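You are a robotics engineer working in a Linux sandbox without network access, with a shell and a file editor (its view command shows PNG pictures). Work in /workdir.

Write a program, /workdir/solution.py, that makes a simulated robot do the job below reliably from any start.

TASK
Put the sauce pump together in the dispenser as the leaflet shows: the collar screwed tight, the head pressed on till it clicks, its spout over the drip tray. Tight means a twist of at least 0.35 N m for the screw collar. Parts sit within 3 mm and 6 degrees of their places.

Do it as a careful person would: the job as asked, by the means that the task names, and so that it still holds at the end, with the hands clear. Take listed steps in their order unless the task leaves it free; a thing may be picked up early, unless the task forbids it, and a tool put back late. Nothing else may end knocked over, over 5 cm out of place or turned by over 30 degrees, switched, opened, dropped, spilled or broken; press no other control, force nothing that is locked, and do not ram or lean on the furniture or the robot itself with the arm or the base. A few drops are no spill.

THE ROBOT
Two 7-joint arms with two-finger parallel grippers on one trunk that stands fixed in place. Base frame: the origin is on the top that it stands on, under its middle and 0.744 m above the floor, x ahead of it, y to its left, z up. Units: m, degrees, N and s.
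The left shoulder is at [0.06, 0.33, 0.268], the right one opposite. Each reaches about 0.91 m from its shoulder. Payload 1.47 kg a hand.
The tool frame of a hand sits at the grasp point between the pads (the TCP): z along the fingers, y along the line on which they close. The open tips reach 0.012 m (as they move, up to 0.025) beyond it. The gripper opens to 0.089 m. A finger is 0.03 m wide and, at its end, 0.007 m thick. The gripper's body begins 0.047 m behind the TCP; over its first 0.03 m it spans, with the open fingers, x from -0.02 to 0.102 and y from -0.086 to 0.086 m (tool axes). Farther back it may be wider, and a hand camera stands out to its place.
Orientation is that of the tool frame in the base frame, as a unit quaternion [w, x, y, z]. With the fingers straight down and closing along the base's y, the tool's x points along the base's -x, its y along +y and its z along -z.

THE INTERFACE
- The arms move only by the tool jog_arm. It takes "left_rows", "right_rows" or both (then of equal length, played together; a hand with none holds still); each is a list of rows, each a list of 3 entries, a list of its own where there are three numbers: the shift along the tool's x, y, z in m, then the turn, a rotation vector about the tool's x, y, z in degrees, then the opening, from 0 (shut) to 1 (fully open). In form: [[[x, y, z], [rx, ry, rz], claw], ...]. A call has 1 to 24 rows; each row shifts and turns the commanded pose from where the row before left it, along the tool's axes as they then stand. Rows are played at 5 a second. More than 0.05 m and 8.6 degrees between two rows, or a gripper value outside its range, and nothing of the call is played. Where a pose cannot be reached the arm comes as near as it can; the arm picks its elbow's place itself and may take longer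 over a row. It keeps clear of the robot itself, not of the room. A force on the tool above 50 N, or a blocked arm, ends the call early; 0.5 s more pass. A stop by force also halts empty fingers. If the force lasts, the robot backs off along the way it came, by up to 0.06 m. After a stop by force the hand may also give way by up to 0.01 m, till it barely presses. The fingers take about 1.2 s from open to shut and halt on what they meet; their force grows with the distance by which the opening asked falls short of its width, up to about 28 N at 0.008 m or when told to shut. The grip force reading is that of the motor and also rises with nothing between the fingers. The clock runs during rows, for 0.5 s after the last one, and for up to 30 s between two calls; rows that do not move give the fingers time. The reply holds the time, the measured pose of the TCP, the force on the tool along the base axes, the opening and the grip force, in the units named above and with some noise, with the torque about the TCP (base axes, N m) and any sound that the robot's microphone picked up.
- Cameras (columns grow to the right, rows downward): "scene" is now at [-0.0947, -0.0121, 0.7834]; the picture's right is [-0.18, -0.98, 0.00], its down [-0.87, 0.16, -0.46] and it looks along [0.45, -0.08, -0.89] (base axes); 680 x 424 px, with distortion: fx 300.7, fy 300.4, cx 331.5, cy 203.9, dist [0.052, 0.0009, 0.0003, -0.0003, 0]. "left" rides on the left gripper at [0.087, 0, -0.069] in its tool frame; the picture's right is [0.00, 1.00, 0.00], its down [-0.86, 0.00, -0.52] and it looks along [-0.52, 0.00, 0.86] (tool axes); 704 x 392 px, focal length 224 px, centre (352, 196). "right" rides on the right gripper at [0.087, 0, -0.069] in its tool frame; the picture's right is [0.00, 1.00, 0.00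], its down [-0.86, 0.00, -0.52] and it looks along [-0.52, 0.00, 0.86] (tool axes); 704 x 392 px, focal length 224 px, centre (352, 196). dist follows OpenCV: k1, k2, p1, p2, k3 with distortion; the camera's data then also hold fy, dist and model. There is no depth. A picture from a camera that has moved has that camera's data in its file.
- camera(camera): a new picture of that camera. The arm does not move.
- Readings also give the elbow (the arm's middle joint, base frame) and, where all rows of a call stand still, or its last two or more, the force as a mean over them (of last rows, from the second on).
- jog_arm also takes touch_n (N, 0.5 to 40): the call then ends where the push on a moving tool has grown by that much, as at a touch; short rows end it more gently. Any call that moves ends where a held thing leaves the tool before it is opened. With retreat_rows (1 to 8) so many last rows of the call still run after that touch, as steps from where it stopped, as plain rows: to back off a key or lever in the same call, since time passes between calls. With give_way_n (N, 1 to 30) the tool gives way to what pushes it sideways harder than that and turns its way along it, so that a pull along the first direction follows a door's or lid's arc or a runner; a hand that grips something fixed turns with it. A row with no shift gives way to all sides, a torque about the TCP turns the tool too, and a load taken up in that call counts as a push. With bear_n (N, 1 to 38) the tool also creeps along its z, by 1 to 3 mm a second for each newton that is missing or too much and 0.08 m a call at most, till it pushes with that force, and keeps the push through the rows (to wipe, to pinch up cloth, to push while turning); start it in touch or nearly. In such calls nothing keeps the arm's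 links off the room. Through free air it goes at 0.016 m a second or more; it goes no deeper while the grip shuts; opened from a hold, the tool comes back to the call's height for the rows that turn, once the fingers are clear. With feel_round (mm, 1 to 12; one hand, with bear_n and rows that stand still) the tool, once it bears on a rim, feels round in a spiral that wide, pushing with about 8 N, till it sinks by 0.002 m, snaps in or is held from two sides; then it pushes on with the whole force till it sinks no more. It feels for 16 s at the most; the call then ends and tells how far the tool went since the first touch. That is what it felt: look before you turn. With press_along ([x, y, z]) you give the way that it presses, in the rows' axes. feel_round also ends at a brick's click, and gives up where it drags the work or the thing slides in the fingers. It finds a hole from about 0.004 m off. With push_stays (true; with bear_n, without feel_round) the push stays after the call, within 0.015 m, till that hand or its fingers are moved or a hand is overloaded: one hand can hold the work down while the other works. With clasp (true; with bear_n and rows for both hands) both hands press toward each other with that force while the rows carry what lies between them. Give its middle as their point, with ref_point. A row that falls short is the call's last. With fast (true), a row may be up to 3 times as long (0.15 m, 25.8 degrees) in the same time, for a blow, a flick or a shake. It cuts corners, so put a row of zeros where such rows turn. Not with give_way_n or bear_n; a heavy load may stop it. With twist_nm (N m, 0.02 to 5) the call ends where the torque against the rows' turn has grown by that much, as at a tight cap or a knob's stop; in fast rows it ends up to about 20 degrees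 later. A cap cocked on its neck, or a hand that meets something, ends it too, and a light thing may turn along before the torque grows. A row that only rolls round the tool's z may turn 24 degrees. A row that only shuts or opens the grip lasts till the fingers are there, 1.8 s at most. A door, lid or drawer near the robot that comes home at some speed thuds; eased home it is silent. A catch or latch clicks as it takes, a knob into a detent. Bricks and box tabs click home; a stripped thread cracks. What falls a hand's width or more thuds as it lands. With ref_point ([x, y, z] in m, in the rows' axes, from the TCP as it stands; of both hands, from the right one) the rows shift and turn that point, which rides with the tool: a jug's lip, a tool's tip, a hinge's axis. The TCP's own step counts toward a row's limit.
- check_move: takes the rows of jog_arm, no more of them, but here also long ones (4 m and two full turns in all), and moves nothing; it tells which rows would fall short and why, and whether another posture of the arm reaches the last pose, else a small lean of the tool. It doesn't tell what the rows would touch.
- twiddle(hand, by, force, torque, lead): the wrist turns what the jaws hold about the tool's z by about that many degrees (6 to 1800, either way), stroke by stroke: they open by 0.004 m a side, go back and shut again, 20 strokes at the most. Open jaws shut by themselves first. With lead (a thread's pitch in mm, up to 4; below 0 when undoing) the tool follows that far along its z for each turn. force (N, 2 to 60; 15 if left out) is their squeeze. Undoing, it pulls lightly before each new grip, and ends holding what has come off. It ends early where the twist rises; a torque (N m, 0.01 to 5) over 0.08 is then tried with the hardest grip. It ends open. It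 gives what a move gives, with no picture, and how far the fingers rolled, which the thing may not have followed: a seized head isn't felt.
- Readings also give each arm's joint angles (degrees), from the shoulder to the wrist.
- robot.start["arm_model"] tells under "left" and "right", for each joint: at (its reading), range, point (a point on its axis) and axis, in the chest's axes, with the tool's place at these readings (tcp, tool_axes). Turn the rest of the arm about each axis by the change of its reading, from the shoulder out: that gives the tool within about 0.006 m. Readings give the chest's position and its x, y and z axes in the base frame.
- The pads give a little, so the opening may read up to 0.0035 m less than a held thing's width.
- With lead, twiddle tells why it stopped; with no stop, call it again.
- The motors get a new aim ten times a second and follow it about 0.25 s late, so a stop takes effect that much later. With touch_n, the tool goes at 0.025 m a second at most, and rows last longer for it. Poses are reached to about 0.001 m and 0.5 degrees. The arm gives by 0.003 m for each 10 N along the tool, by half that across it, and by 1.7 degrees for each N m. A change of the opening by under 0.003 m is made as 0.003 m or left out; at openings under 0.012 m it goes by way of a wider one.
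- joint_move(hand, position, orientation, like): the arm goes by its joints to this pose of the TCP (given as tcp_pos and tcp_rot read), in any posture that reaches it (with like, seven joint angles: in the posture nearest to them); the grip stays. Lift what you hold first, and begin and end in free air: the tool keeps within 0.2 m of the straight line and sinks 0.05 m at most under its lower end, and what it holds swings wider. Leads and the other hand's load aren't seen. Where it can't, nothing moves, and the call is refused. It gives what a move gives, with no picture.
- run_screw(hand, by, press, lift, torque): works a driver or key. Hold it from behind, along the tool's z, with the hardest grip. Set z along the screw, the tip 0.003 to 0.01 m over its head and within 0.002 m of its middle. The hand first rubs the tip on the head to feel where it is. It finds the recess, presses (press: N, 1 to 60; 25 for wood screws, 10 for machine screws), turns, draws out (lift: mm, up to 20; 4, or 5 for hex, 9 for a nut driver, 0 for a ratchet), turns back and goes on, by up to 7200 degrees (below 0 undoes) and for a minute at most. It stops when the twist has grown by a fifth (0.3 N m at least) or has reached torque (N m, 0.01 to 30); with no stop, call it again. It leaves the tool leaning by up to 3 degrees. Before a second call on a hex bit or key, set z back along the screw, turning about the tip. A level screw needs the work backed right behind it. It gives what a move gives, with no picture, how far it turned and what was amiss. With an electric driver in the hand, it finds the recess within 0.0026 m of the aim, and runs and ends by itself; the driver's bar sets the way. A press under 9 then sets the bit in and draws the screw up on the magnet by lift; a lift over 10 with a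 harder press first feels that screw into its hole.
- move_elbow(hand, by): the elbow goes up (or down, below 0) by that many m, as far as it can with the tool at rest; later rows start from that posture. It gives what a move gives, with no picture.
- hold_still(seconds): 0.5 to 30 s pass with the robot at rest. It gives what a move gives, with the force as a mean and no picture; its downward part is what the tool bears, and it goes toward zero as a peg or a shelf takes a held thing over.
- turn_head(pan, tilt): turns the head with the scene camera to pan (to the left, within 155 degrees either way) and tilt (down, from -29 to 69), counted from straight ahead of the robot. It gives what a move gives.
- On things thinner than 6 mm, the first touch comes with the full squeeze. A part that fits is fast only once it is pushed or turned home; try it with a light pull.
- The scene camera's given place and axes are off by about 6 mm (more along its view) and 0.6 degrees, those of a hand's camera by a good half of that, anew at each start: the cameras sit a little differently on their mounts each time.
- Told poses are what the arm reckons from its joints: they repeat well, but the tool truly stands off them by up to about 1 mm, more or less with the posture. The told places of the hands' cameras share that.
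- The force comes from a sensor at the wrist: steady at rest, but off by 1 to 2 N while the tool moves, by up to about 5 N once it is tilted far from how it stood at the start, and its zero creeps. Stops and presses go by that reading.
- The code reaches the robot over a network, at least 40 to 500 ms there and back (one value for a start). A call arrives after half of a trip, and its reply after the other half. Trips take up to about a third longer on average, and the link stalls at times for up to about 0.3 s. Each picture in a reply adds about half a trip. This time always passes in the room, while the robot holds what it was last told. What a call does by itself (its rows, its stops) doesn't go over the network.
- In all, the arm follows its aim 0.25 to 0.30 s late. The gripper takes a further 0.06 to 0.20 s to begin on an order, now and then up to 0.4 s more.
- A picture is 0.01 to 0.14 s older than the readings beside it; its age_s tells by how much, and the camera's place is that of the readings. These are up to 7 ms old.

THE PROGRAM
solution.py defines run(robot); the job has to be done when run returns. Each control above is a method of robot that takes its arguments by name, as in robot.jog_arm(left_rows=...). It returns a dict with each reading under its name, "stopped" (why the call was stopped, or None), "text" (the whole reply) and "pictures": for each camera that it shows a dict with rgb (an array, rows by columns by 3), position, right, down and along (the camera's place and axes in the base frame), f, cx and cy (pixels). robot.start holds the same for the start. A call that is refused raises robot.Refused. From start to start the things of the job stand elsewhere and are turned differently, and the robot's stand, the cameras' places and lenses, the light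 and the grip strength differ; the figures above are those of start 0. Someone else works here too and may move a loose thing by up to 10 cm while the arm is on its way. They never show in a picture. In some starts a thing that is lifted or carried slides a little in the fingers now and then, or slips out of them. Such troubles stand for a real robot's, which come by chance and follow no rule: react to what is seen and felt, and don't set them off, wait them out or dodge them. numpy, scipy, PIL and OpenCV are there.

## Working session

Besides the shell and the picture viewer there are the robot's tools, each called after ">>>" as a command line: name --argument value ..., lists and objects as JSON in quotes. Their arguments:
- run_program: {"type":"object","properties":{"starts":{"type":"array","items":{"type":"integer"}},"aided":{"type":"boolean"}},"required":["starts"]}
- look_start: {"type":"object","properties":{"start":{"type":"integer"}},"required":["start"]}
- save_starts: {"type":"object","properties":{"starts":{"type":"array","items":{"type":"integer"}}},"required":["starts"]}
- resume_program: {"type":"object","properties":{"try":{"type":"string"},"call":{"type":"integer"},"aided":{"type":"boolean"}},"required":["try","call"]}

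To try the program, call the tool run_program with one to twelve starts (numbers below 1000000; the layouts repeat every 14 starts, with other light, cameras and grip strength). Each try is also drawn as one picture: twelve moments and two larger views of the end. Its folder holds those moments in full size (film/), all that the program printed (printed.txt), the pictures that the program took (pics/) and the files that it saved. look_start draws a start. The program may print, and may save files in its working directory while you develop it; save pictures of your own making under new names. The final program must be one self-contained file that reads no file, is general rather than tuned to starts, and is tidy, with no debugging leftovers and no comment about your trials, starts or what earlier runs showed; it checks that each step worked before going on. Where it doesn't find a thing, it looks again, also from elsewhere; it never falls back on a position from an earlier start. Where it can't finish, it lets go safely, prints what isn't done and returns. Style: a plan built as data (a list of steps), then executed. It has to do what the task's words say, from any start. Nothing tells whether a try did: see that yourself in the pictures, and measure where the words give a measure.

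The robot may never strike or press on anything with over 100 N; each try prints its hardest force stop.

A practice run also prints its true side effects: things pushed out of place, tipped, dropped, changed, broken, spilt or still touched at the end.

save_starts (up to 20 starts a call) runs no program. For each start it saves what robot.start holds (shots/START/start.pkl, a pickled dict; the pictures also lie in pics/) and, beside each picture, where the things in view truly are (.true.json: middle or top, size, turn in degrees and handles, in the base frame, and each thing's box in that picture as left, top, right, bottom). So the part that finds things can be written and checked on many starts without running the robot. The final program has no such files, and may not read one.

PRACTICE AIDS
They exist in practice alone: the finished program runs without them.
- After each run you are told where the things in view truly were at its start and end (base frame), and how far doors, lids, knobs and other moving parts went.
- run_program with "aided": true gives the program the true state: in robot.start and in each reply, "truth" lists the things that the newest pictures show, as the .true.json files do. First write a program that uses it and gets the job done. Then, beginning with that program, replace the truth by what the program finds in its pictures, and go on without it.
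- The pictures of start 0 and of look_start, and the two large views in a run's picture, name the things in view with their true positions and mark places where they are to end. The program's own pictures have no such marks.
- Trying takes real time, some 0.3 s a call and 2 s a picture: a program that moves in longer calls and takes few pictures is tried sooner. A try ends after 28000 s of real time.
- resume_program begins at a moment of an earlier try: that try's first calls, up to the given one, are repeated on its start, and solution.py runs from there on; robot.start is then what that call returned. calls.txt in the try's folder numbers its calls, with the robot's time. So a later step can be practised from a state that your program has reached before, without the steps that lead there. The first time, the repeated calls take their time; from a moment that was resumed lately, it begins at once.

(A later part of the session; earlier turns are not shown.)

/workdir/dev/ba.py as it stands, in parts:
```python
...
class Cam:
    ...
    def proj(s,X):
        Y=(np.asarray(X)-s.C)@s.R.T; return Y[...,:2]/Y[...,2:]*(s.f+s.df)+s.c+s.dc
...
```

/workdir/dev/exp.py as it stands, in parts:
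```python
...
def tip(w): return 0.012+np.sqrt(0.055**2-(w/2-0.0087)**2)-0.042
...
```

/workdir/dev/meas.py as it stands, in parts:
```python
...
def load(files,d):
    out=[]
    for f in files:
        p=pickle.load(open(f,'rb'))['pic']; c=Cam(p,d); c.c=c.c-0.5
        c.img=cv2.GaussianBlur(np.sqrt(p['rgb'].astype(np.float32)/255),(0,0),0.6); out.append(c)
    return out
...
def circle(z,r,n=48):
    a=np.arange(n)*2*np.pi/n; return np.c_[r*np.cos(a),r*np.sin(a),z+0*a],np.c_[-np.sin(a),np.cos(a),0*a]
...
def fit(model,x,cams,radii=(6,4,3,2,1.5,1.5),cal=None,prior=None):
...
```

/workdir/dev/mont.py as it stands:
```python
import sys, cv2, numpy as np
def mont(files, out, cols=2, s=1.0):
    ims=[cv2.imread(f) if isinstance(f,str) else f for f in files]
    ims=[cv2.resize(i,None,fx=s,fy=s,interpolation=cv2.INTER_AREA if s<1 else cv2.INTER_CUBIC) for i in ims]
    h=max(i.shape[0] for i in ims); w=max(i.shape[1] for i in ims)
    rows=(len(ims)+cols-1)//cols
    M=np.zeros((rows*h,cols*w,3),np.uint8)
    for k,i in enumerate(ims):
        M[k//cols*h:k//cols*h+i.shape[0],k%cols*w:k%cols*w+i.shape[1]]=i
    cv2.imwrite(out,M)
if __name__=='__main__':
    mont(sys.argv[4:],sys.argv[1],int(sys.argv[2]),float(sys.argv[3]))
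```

View /workdir/start0/pics/000_scene.png

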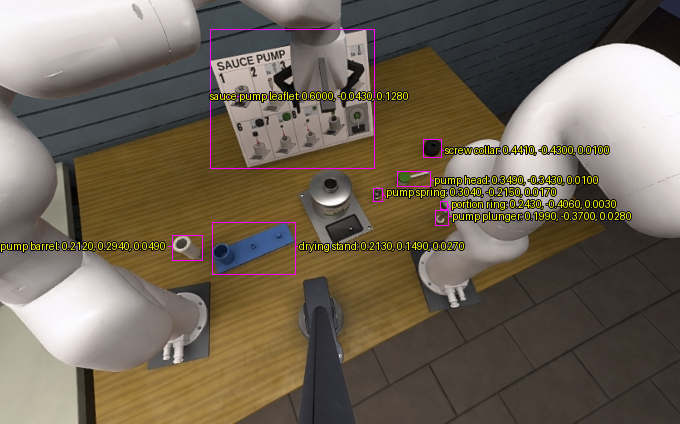

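```bash
cd /workdir; python3 dev/mont.py v/a.png 3 0.9 $(for s in 0 1 2 3 4 5 6 7 8; do echo shots/$s/pics/000_scene.png; done); python3 dev/mont.py v/b.png 3 0.9 $(for s in 9 10 11 12 13 14 15 16 17; do echo shots/$s/pics/000_scene.png; done)
```

```text
(no output)
```

View /workdir/v/a.png

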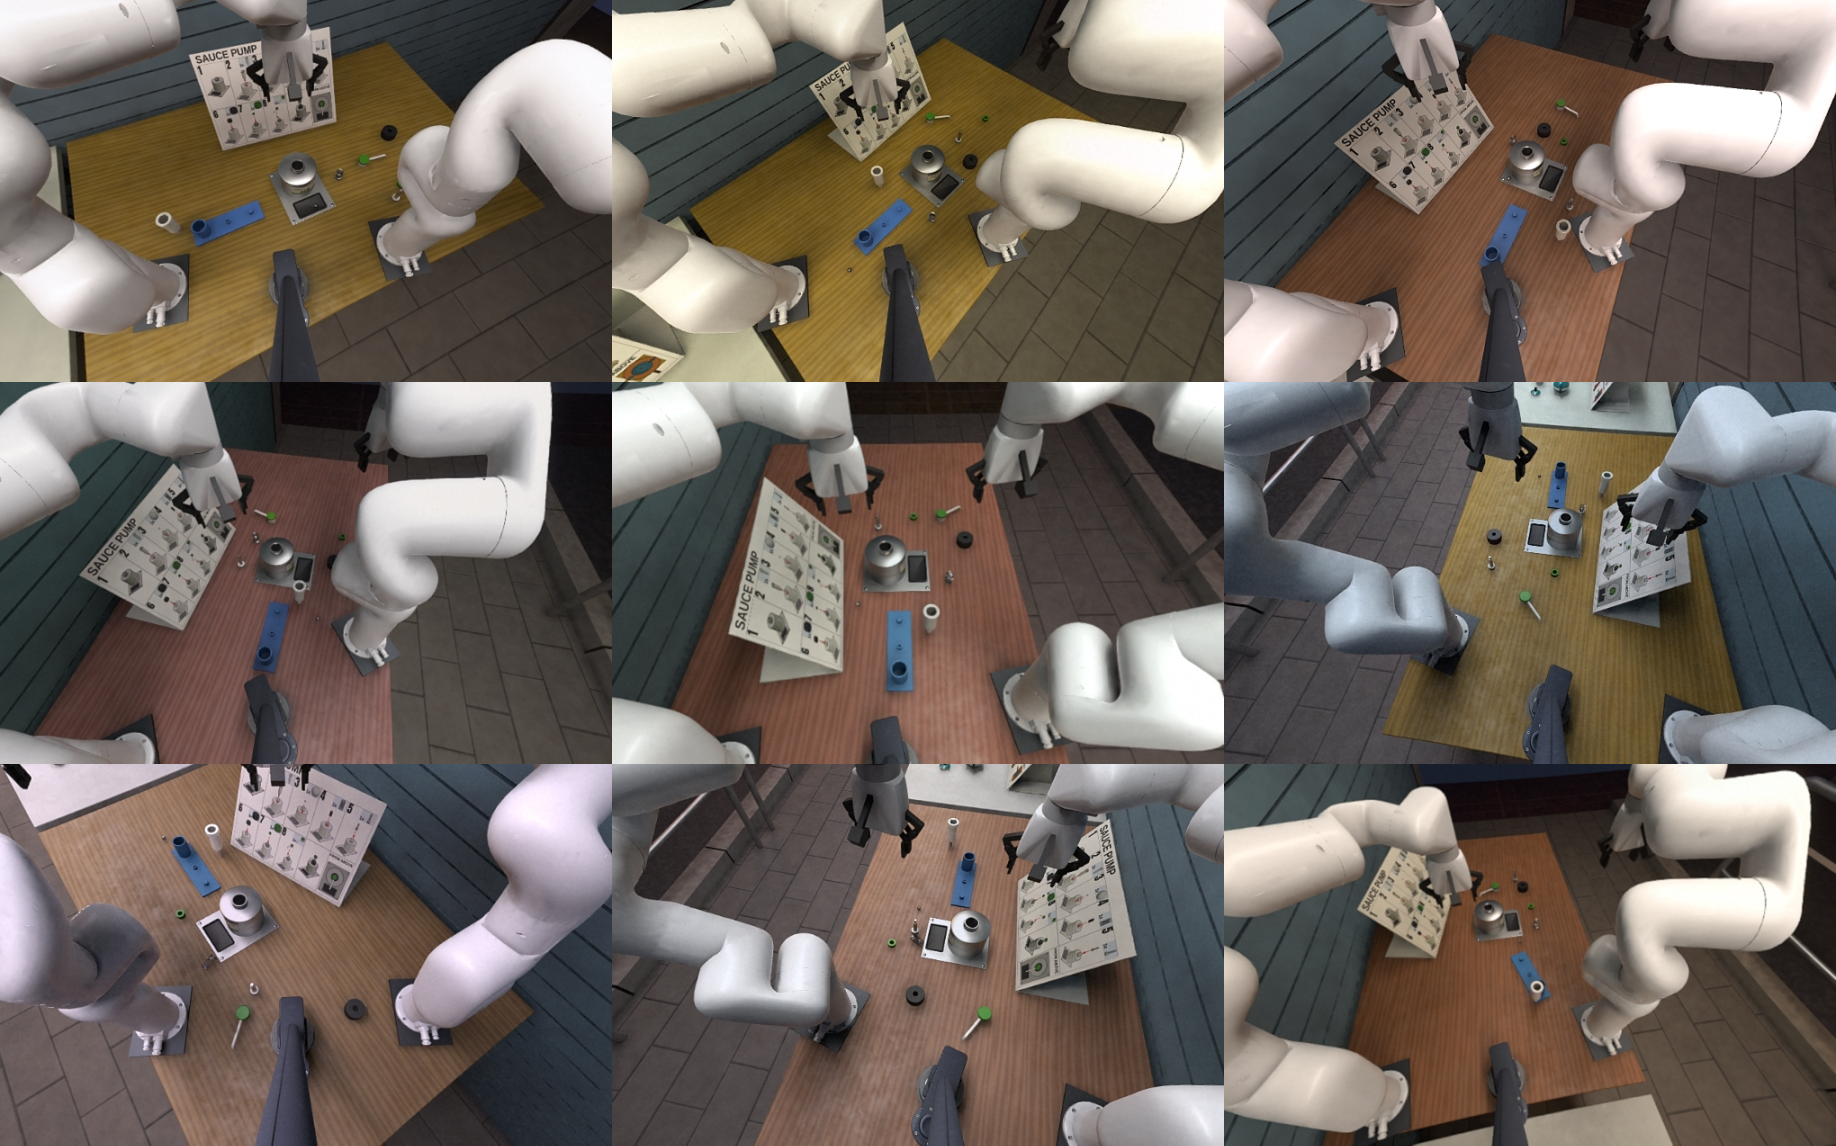

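View /workdir/v/b.png

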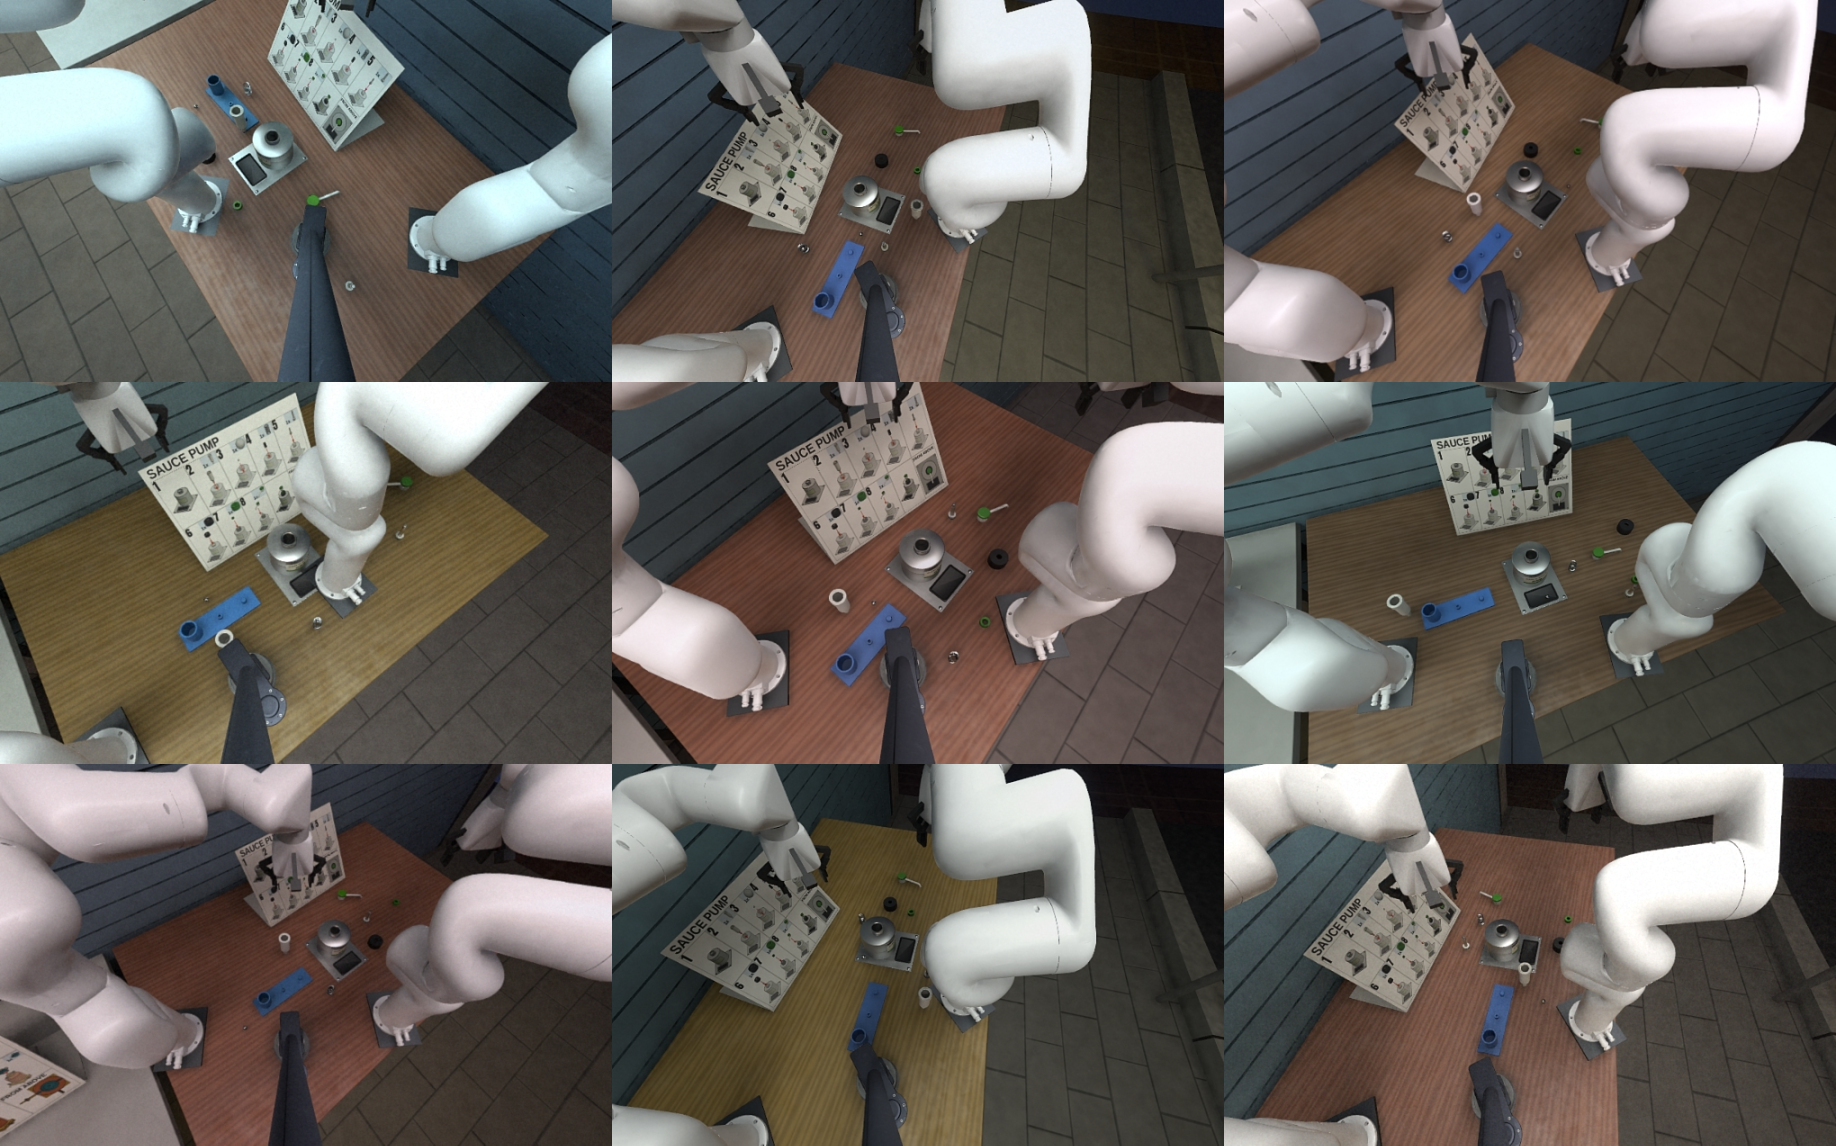

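```bash
cd /workdir; python3 dev/mont.py v/a.png 3 0.9 runs/008_start32/{h_barrel,o_barrel,i_barrel,h_ball,o_spring,i_plunger}.png runs/010_start32/o_collar.png runs/011_start32/{o_ring,o_head}.png runs/007_start32/{head0,plunger0,barrel1}.png;  python3 dev/mont.py v/b.png 2 1.3 runs/005_start0/f{0,1,2,3}.png
```

```text
(no output)
```

View /workdir/v/a.png

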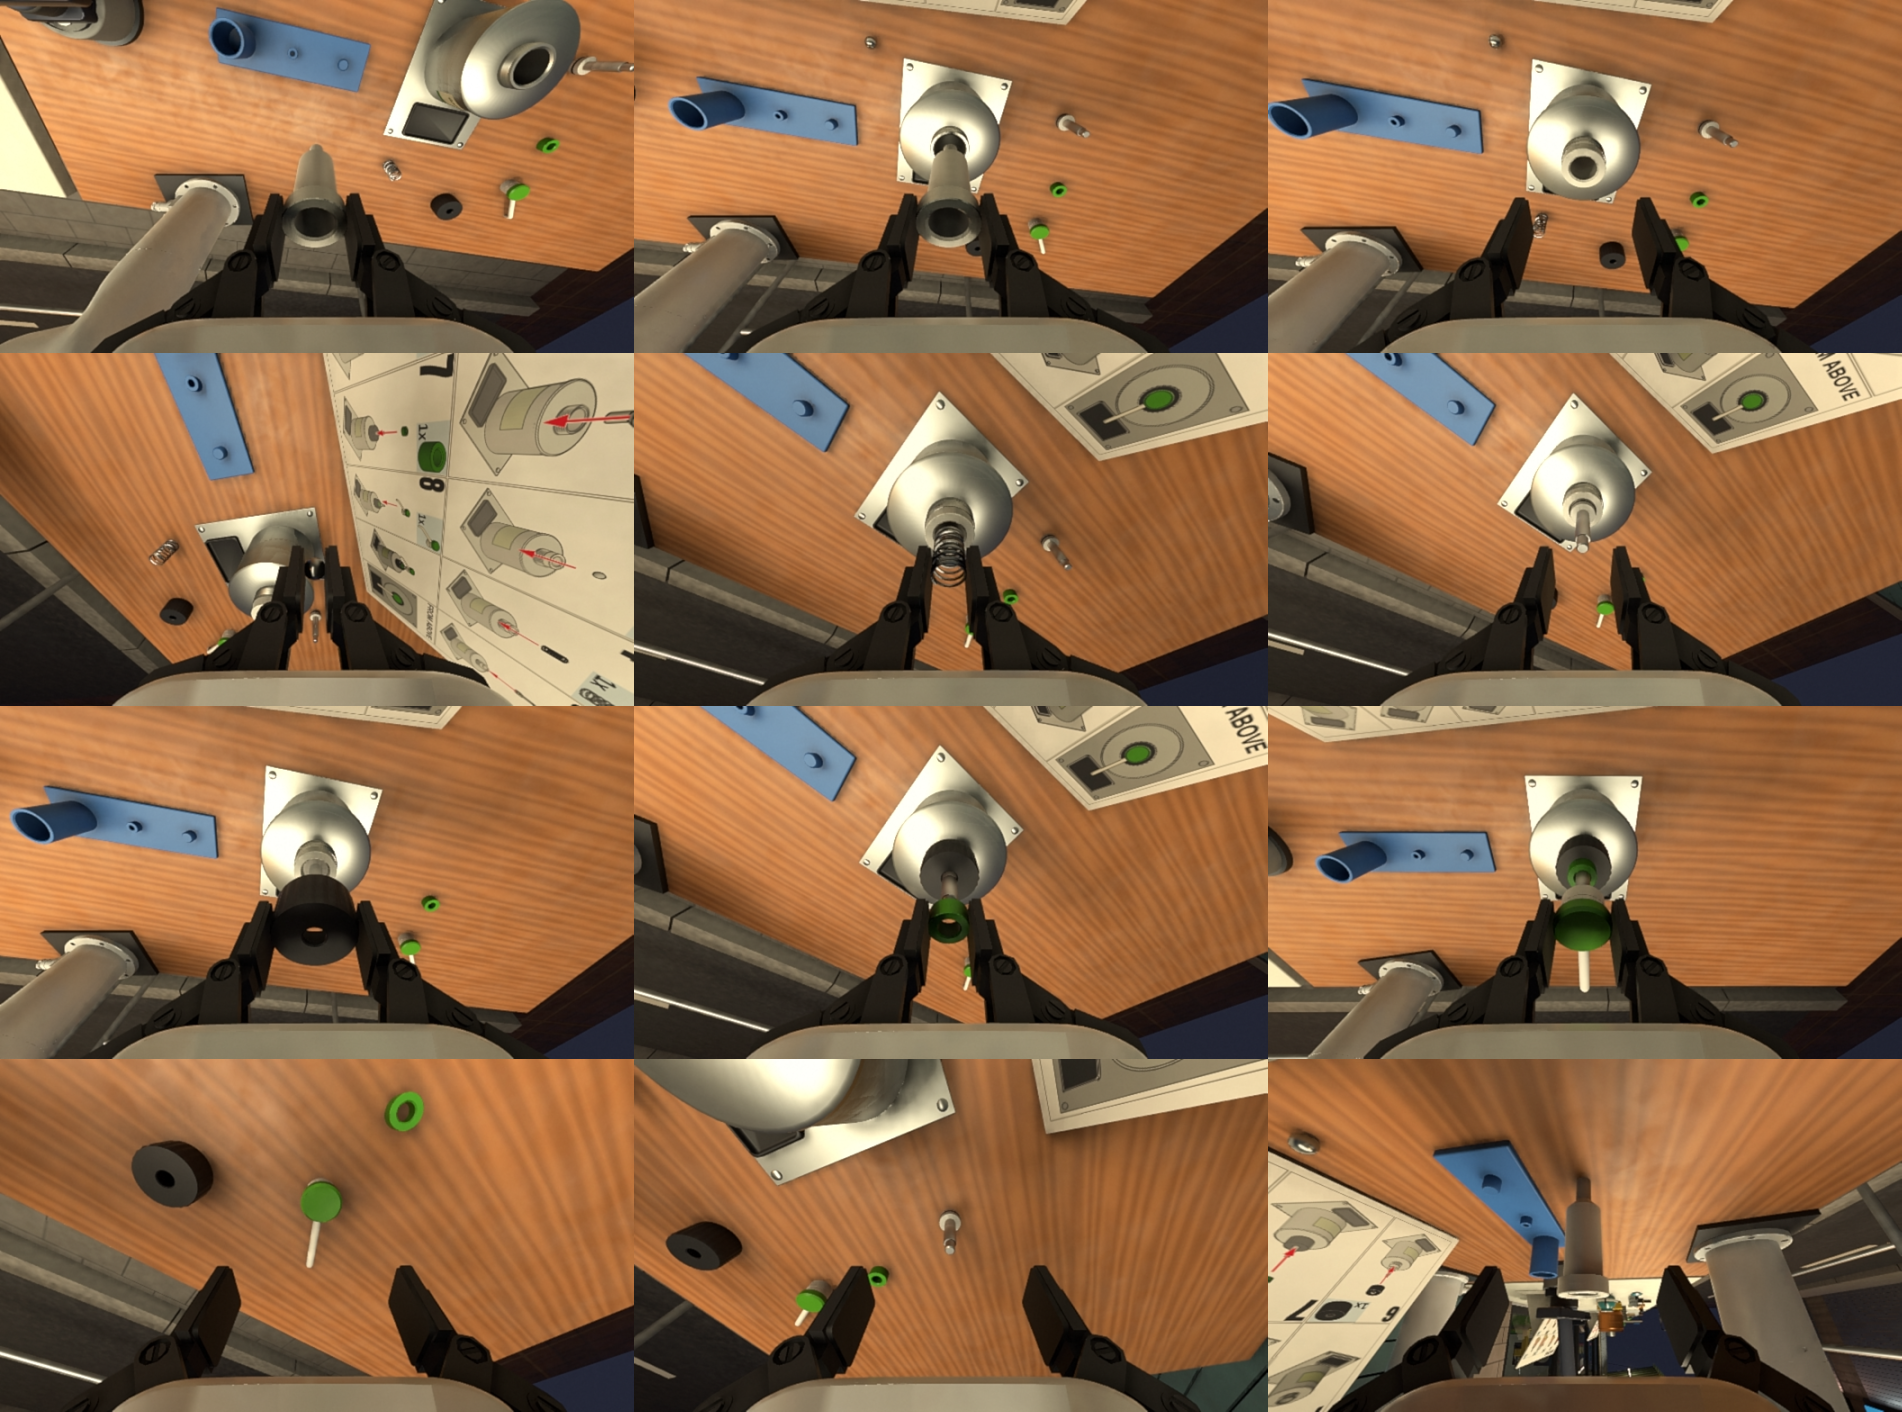

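View /workdir/v/b.png

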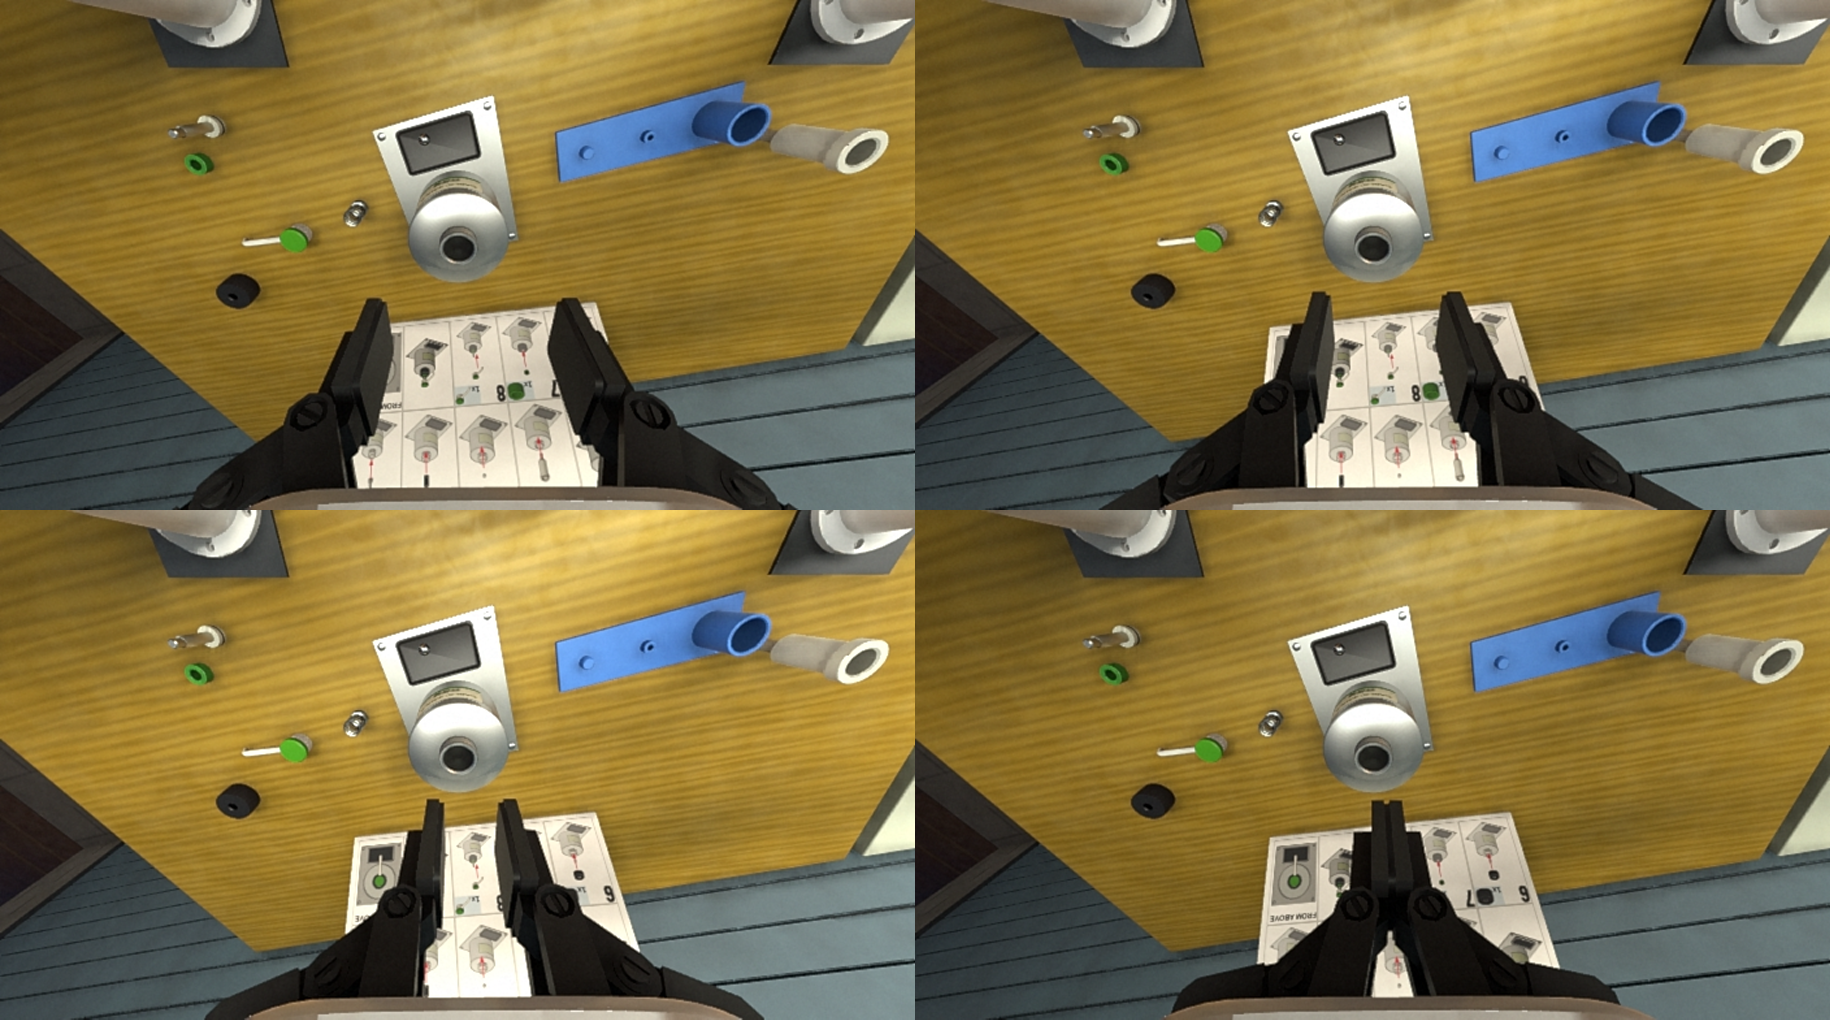

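```bash
cd /workdir; mkdir -p src; cat > dev/fing.py <<'E'
from exp import *
from mont import mont
d=np.r_[-0.0074,0.0002,-0.0018,np.radians([-0.12,-0.31,-0.08])]
def tool(c):
    Rc=np.array([[0,1,0],[-0.8567,0,-0.5157],[-0.5157,0,0.8567]]); R=c.R0.T@Rc
    return R,c.C0-R@np.array([0.0868,0,-0.069])
ims=[]
for f,dd in (('runs/005_start0/f0.pkl',d),('runs/005_start0/f2.pkl',d),('runs/007_start32/head0.pkl',np.load('runs/007_start32/x.npy')[4:])):
    c=load([f],dd)[0]; L=pickle.load(open(f,'rb'))['last']; h='left' if '005' in f else 'right'; w=L[h+'_gripper_width']
    R=q2R(L[h+'_tcp_rot']); p=np.array(L[h+'_tcp_pos']); print(R.T@(c.C0-p), c.R0@R,w)
    box=[200,215,520,380];s=5
    im=cv2.resize(c.p['rgb'][box[1]:box[3],box[0]:box[2],::-1],None,fx=s,fy=s,interpolation=cv2.INTER_CUBIC); im=(255*(im/255.)**0.55).astype(np.uint8)
    for sg in (1,-1):
        for x in (-.015,.015):
            for y in (w/2,w/2+.007):
                for z in (tip(w),tip(w)-.03):
                    u=(c.proj(R@np.array([x,sg*y,z])+p)+.5-box[:2])*s
                    cv2.circle(im,(int(u[0]),int(u[1])),3,(0,0,255),-1)
    ims.append(im)
mont(ims,'v/a.png',1,0.8)
E
python3 dev/fing.py
```

```text
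[ 0.0871  0.0013 -0.069 ] [[ 0.0002  1.      0.0006]
 [-0.8563  0.0005 -0.5165]
 [-0.5165 -0.0004  0.8563]] 0.0668
[ 0.087   0.0013 -0.0689] [[ 0.0002  1.      0.0007]
 [-0.8563  0.0005 -0.5165]
 [-0.5165 -0.0005  0.8563]] 0.022
[ 0.0869 -0.0009 -0.0676] [[ 0.0014  1.      0.0003]
 [-0.856   0.0013 -0.5169]
 [-0.5169  0.0005  0.856 ]] 0.0887
```

View /workdir/v/a.png

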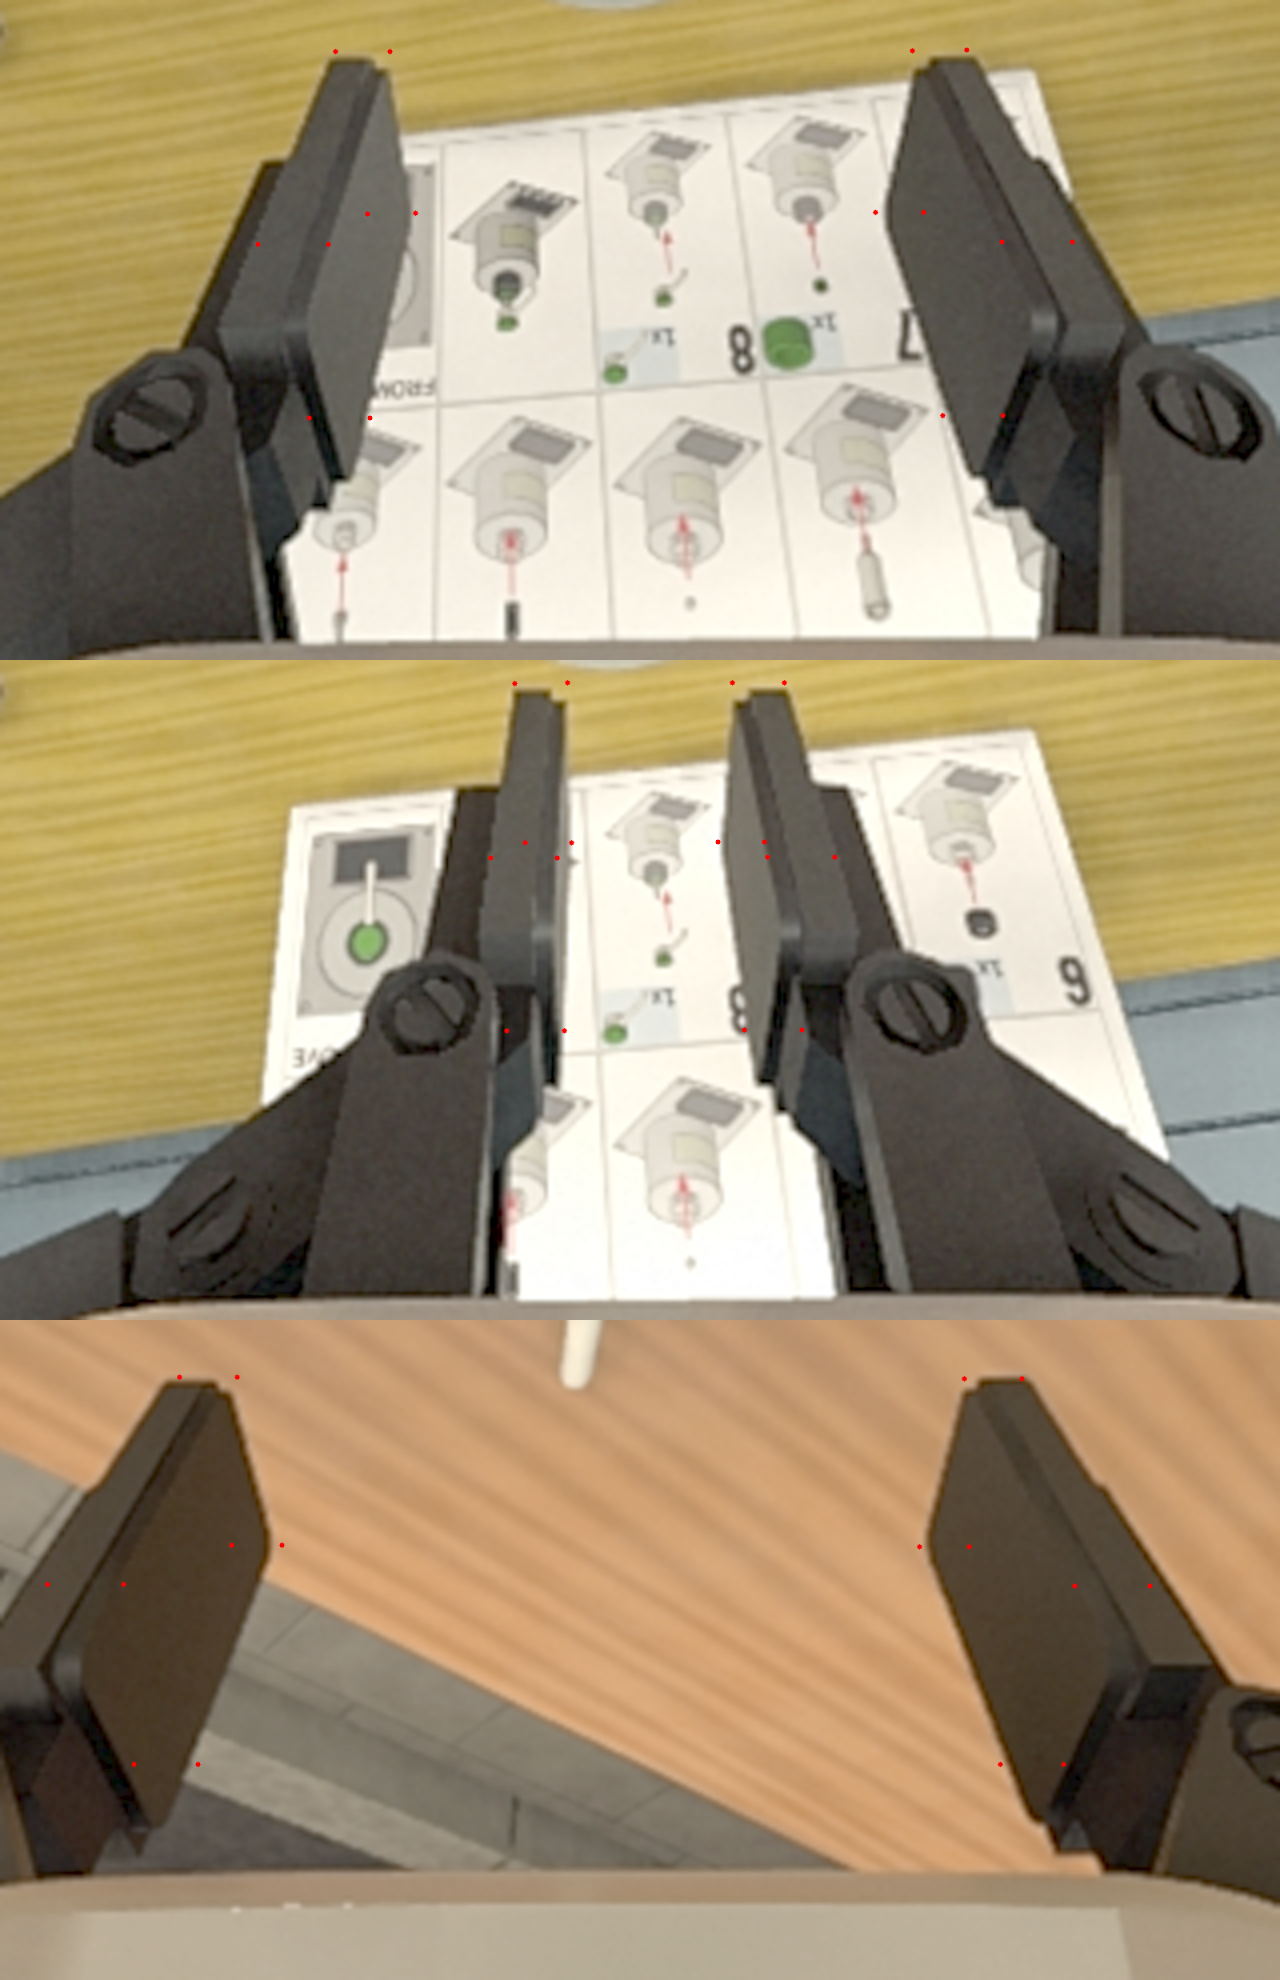

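```bash
cd /workdir; cat > dev/t1.py <<'E'
from exp import *
for pat,h in (('runs/005_start0/[df]*.pkl','left'),('runs/007_start32/*.pkl','right'),('runs/008_start32/*.pkl','right')):
    for f in sorted(glob.glob(pat))[::2]:
        D=pickle.load(open(f,'rb')); L=D['last']; c=Cam(D['pic'])
        R=q2R(L[h+'_tcp_rot']); p=np.array(L[h+'_tcp_pos']); o=R.T@(c.C0-p)-[0.087,0,-0.069]
        print(f[5:],(o*1000).round(1),((R@o)*1000).round(1))
for s in list(range(8)):
    D=pickle.load(open(f'shots/{s}/start.pkl','rb'))
    for h in('left','right'):
        c=Cam(D['pictures'][h]);R=q2R(D[h+'_tcp_rot']); p=np.array(D[h+'_tcp_pos']); o=R.T@(c.C0-p)-[0.087,0,-0.069]
        print(s,h,(o*1000).round(1),((R@o)*1000).round(1),(c.R0@R)[2],end=' | ')
    print()
E
python3 dev/t1.py
```

```text
005_start0/d00.pkl [0.1 1.2 0.1] [-0.1  1.2 -0.1]
005_start0/d02.pkl [-0.4  1.   0.1] [ 0.3  1.  -0.3]
005_start0/d04.pkl [0.2 0.7 0. ] [0.7 0.2 0. ]
005_start0/d09.pkl [-0.2  1.2  0. ] [ 1.2 -0.1 -0.1]
005_start0/d11.pkl [0.  1.3 0.3] [ 1.2  0.3 -0.2]
005_start0/d13.pkl [-0.1  1.1  0.4] [ 0.1  1.1 -0.4]
005_start0/f1.pkl [0.1 1.3 0. ] [-0.1  1.3 -0. ]
005_start0/f3.pkl [-0.   1.3  0. ] [ 0.   1.3 -0. ]
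007_start32/barrel1.pkl [-0.3 -0.6  1.5] [-0.8  0.9 -1. ]
007_start32/d01.pkl [-0.3 -0.5  1.5] [ 0.3 -0.5 -1.5]
007_start32/d03.pkl [-0.4 -0.4  1.3] [-0.4 -0.4 -1.3]
007_start32/d05.pkl [-0.4 -0.4  1.2] [-0.4  0.4 -1.2]
007_start32/d07.pkl [ 0.  -0.5  1.4] [-0.8  0.1 -1.3]
007_start32/head0.pkl [-0.1 -0.9  1.4] [-0.7 -0.6 -1.4]
007_start32/plunger0.pkl [ 0.1 -0.3  1.4] [-0.2 -0.3 -1.4]
008_start32/h_ball.pkl [-0.3 -0.3  0.7] [ 0.2 -0.4 -0.7]
008_start32/h_plunger.pkl [ 0.1 -0.8  1.4] [-0.8 -0.4 -1.4]
008_start32/i_ball.pkl [-0.1 -0.6  1. ] [-0.1 -0.6 -1. ]
008_start32/i_plunger.pkl [-0.2 -0.6  1.2] [-0.4 -0.4 -1.2]
008_start32/o_ball.pkl [-0.1 -0.6  1.2] [-0.1 -0.5 -1.2]
008_start32/o_plunger.pkl [-0.7 -1.1  1.6] [-0.6 -1.1 -1.6]
0 left [-0.2  1.3  0. ] [0.2 1.3 0. ] [-0.5157 -0.0016  0.8568] | 0 right [-1.  -0.7  0.9] [ 1.  -0.7 -0.9] [-0.5169 -0.0009  0.8561] | 
1 left [-0.3  1.1  0.4] [ 0.3  1.1 -0.4] [-0.5166  0.0004  0.8562] | 1 right [-1.3 -0.5  0.7] [ 1.3 -0.5 -0.7] [-0.5167  0.0003  0.8562] | 
2 left [-0.2  1.3  0.4] [ 0.2  1.3 -0.4] [-0.5169 -0.0008  0.8561] | 2 right [-1.  -0.3  1.1] [ 1.  -0.3 -1.1] [-0.5173 -0.0012  0.8558] | 
3 left [0.  1.1 0.1] [-0.   1.1 -0.1] [-0.5165 -0.0003  0.8563] | 3 right [-1.3 -0.7  0.7] [ 1.3 -0.7 -0.7] [-0.5175 -0.0003  0.8557] | 
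4 left [-0.2  1.3  0.4] [ 0.2  1.3 -0.4] [-0.5175 -0.0005  0.8557] | 4 right [-1.1 -0.7  0.9] [ 1.1 -0.7 -0.9] [-0.5173 -0.0006  0.8558] | 
5 left [-0.1  1.6  0.3] [ 0.1  1.6 -0.3] [-0.517   0.0018  0.856 ] | 5 right [-1.1 -0.7  0.7] [ 1.1 -0.7 -0.7] [-0.5177  0.0018  0.8555] | 
6 left [0.  1.3 0.6] [-0.   1.3 -0.6] [-0.5164  0.002   0.8564] | 6 right [-1.2 -0.7  0.8] [ 1.2 -0.7 -0.8] [-0.5166  0.0007  0.8562] | 
7 left [-0.   1.   0.3] [ 0.   1.  -0.3] [-0.517   0.0028  0.856 ] | 7 right [-1.2 -0.7  0.8] [ 1.2 -0.7 -0.8] [-0.5173  0.0023  0.8558] | 
```

```bash
cd /workdir; cat > dev/t2.py <<'E'
from exp import *
Rc=np.array([[0,1,0],[-0.8563,0,-0.5165],[-0.5165,0,0.8563]])
def rigid(cams,files,h,rot=True):
    for c,f in zip(cams,files):
        L=pickle.load(open(f,'rb'))['last']; R=q2R(L[h+'_tcp_rot']); p=np.array(L[h+'_tcp_pos'])
        if rot: c.R0=Rc@R.T
        c.C0=p+c.R0.T@Rc@[0.087,0,-0.069]
for pat,h,x,d in (('runs/005_start0/d??.pkl','left',[0.3082,-0.0791,-0.001,np.radians(-165.3)],np.r_[-0.0074,0.0002,-0.0018,np.radians([-0.12,-0.31,-0.08])]),('runs/007_start32/d??.pkl','right',np.load('runs/007_start32/x.npy')[:4],np.load('runs/007_start32/x.npy')[4:])):
    files=sorted(glob.glob(pat))
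    for mode in (0,1,2):
        cams=load(files,d)
        if mode: rigid(cams,files,h,mode==1)
        y=fit(dmodel,x,cams,cal=d); print(mode,y[:3]*1000,np.degrees(y[3]),y[4:7]*1000,np.degrees(y[7:]))
        E=[]
        for c in cams:
            import io,contextlib
            with contextlib.redirect_stdout(io.StringIO()): z=fit(dmodel,y[:4],[c],radii=(2,1.5,1.5),prior=np.array([1,1,1e5,1]))
            E.append((z-y[:4])[:2]*1000)
        print('   per-view rms',np.sqrt(np.mean(np.square(E))))
E
python3 dev/t2.py
```

```text
med 0.22941689658083075
0 [308.142  -79.0804  -2.0886] -165.34189227282923 [-7.5147 -0.2295 -1.9398] [-0.1058 -0.316  -0.1219]
   per-view rms 0.11533995034145364
med 0.2513490224569199
1 [308.4684 -78.7952  -2.4538] -165.40937981418486 [-5.9693 -0.6479 -1.5363] [-0.0319 -0.2342 -0.1309]
   per-view rms 0.1581760630830879
med 0.2413718396110308
2 [308.2202 -79.0816  -2.3456] -165.45637493071277 [-6.2005 -0.634  -1.6083] [-0.0431 -0.2517 -0.2491]
   per-view rms 0.14791889575488618
med 0.24517427694549906
0 [495.87   -73.3054  -5.3275] -100.38859092231836 [ 1.1299  4.3694 -3.9653] [-0.1273 -0.2444  0.1035]
   per-view rms 0.20459761502880325
med 0.24215253190233932
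1 [496.2155 -73.5226  -5.649 ] -100.41294289194195 [ 0.4785  3.9475 -2.399 ] [-0.1322 -0.3016  0.0687]
   per-view rms 0.13914509283651993
med 0.22640681784653433
2 [496.0374 -73.3609  -5.6603] -100.42382467700821 [ 0.6273  3.7838 -2.4667] [-0.1074 -0.2465  0.0725]
   per-view rms 0.109480627477114
```

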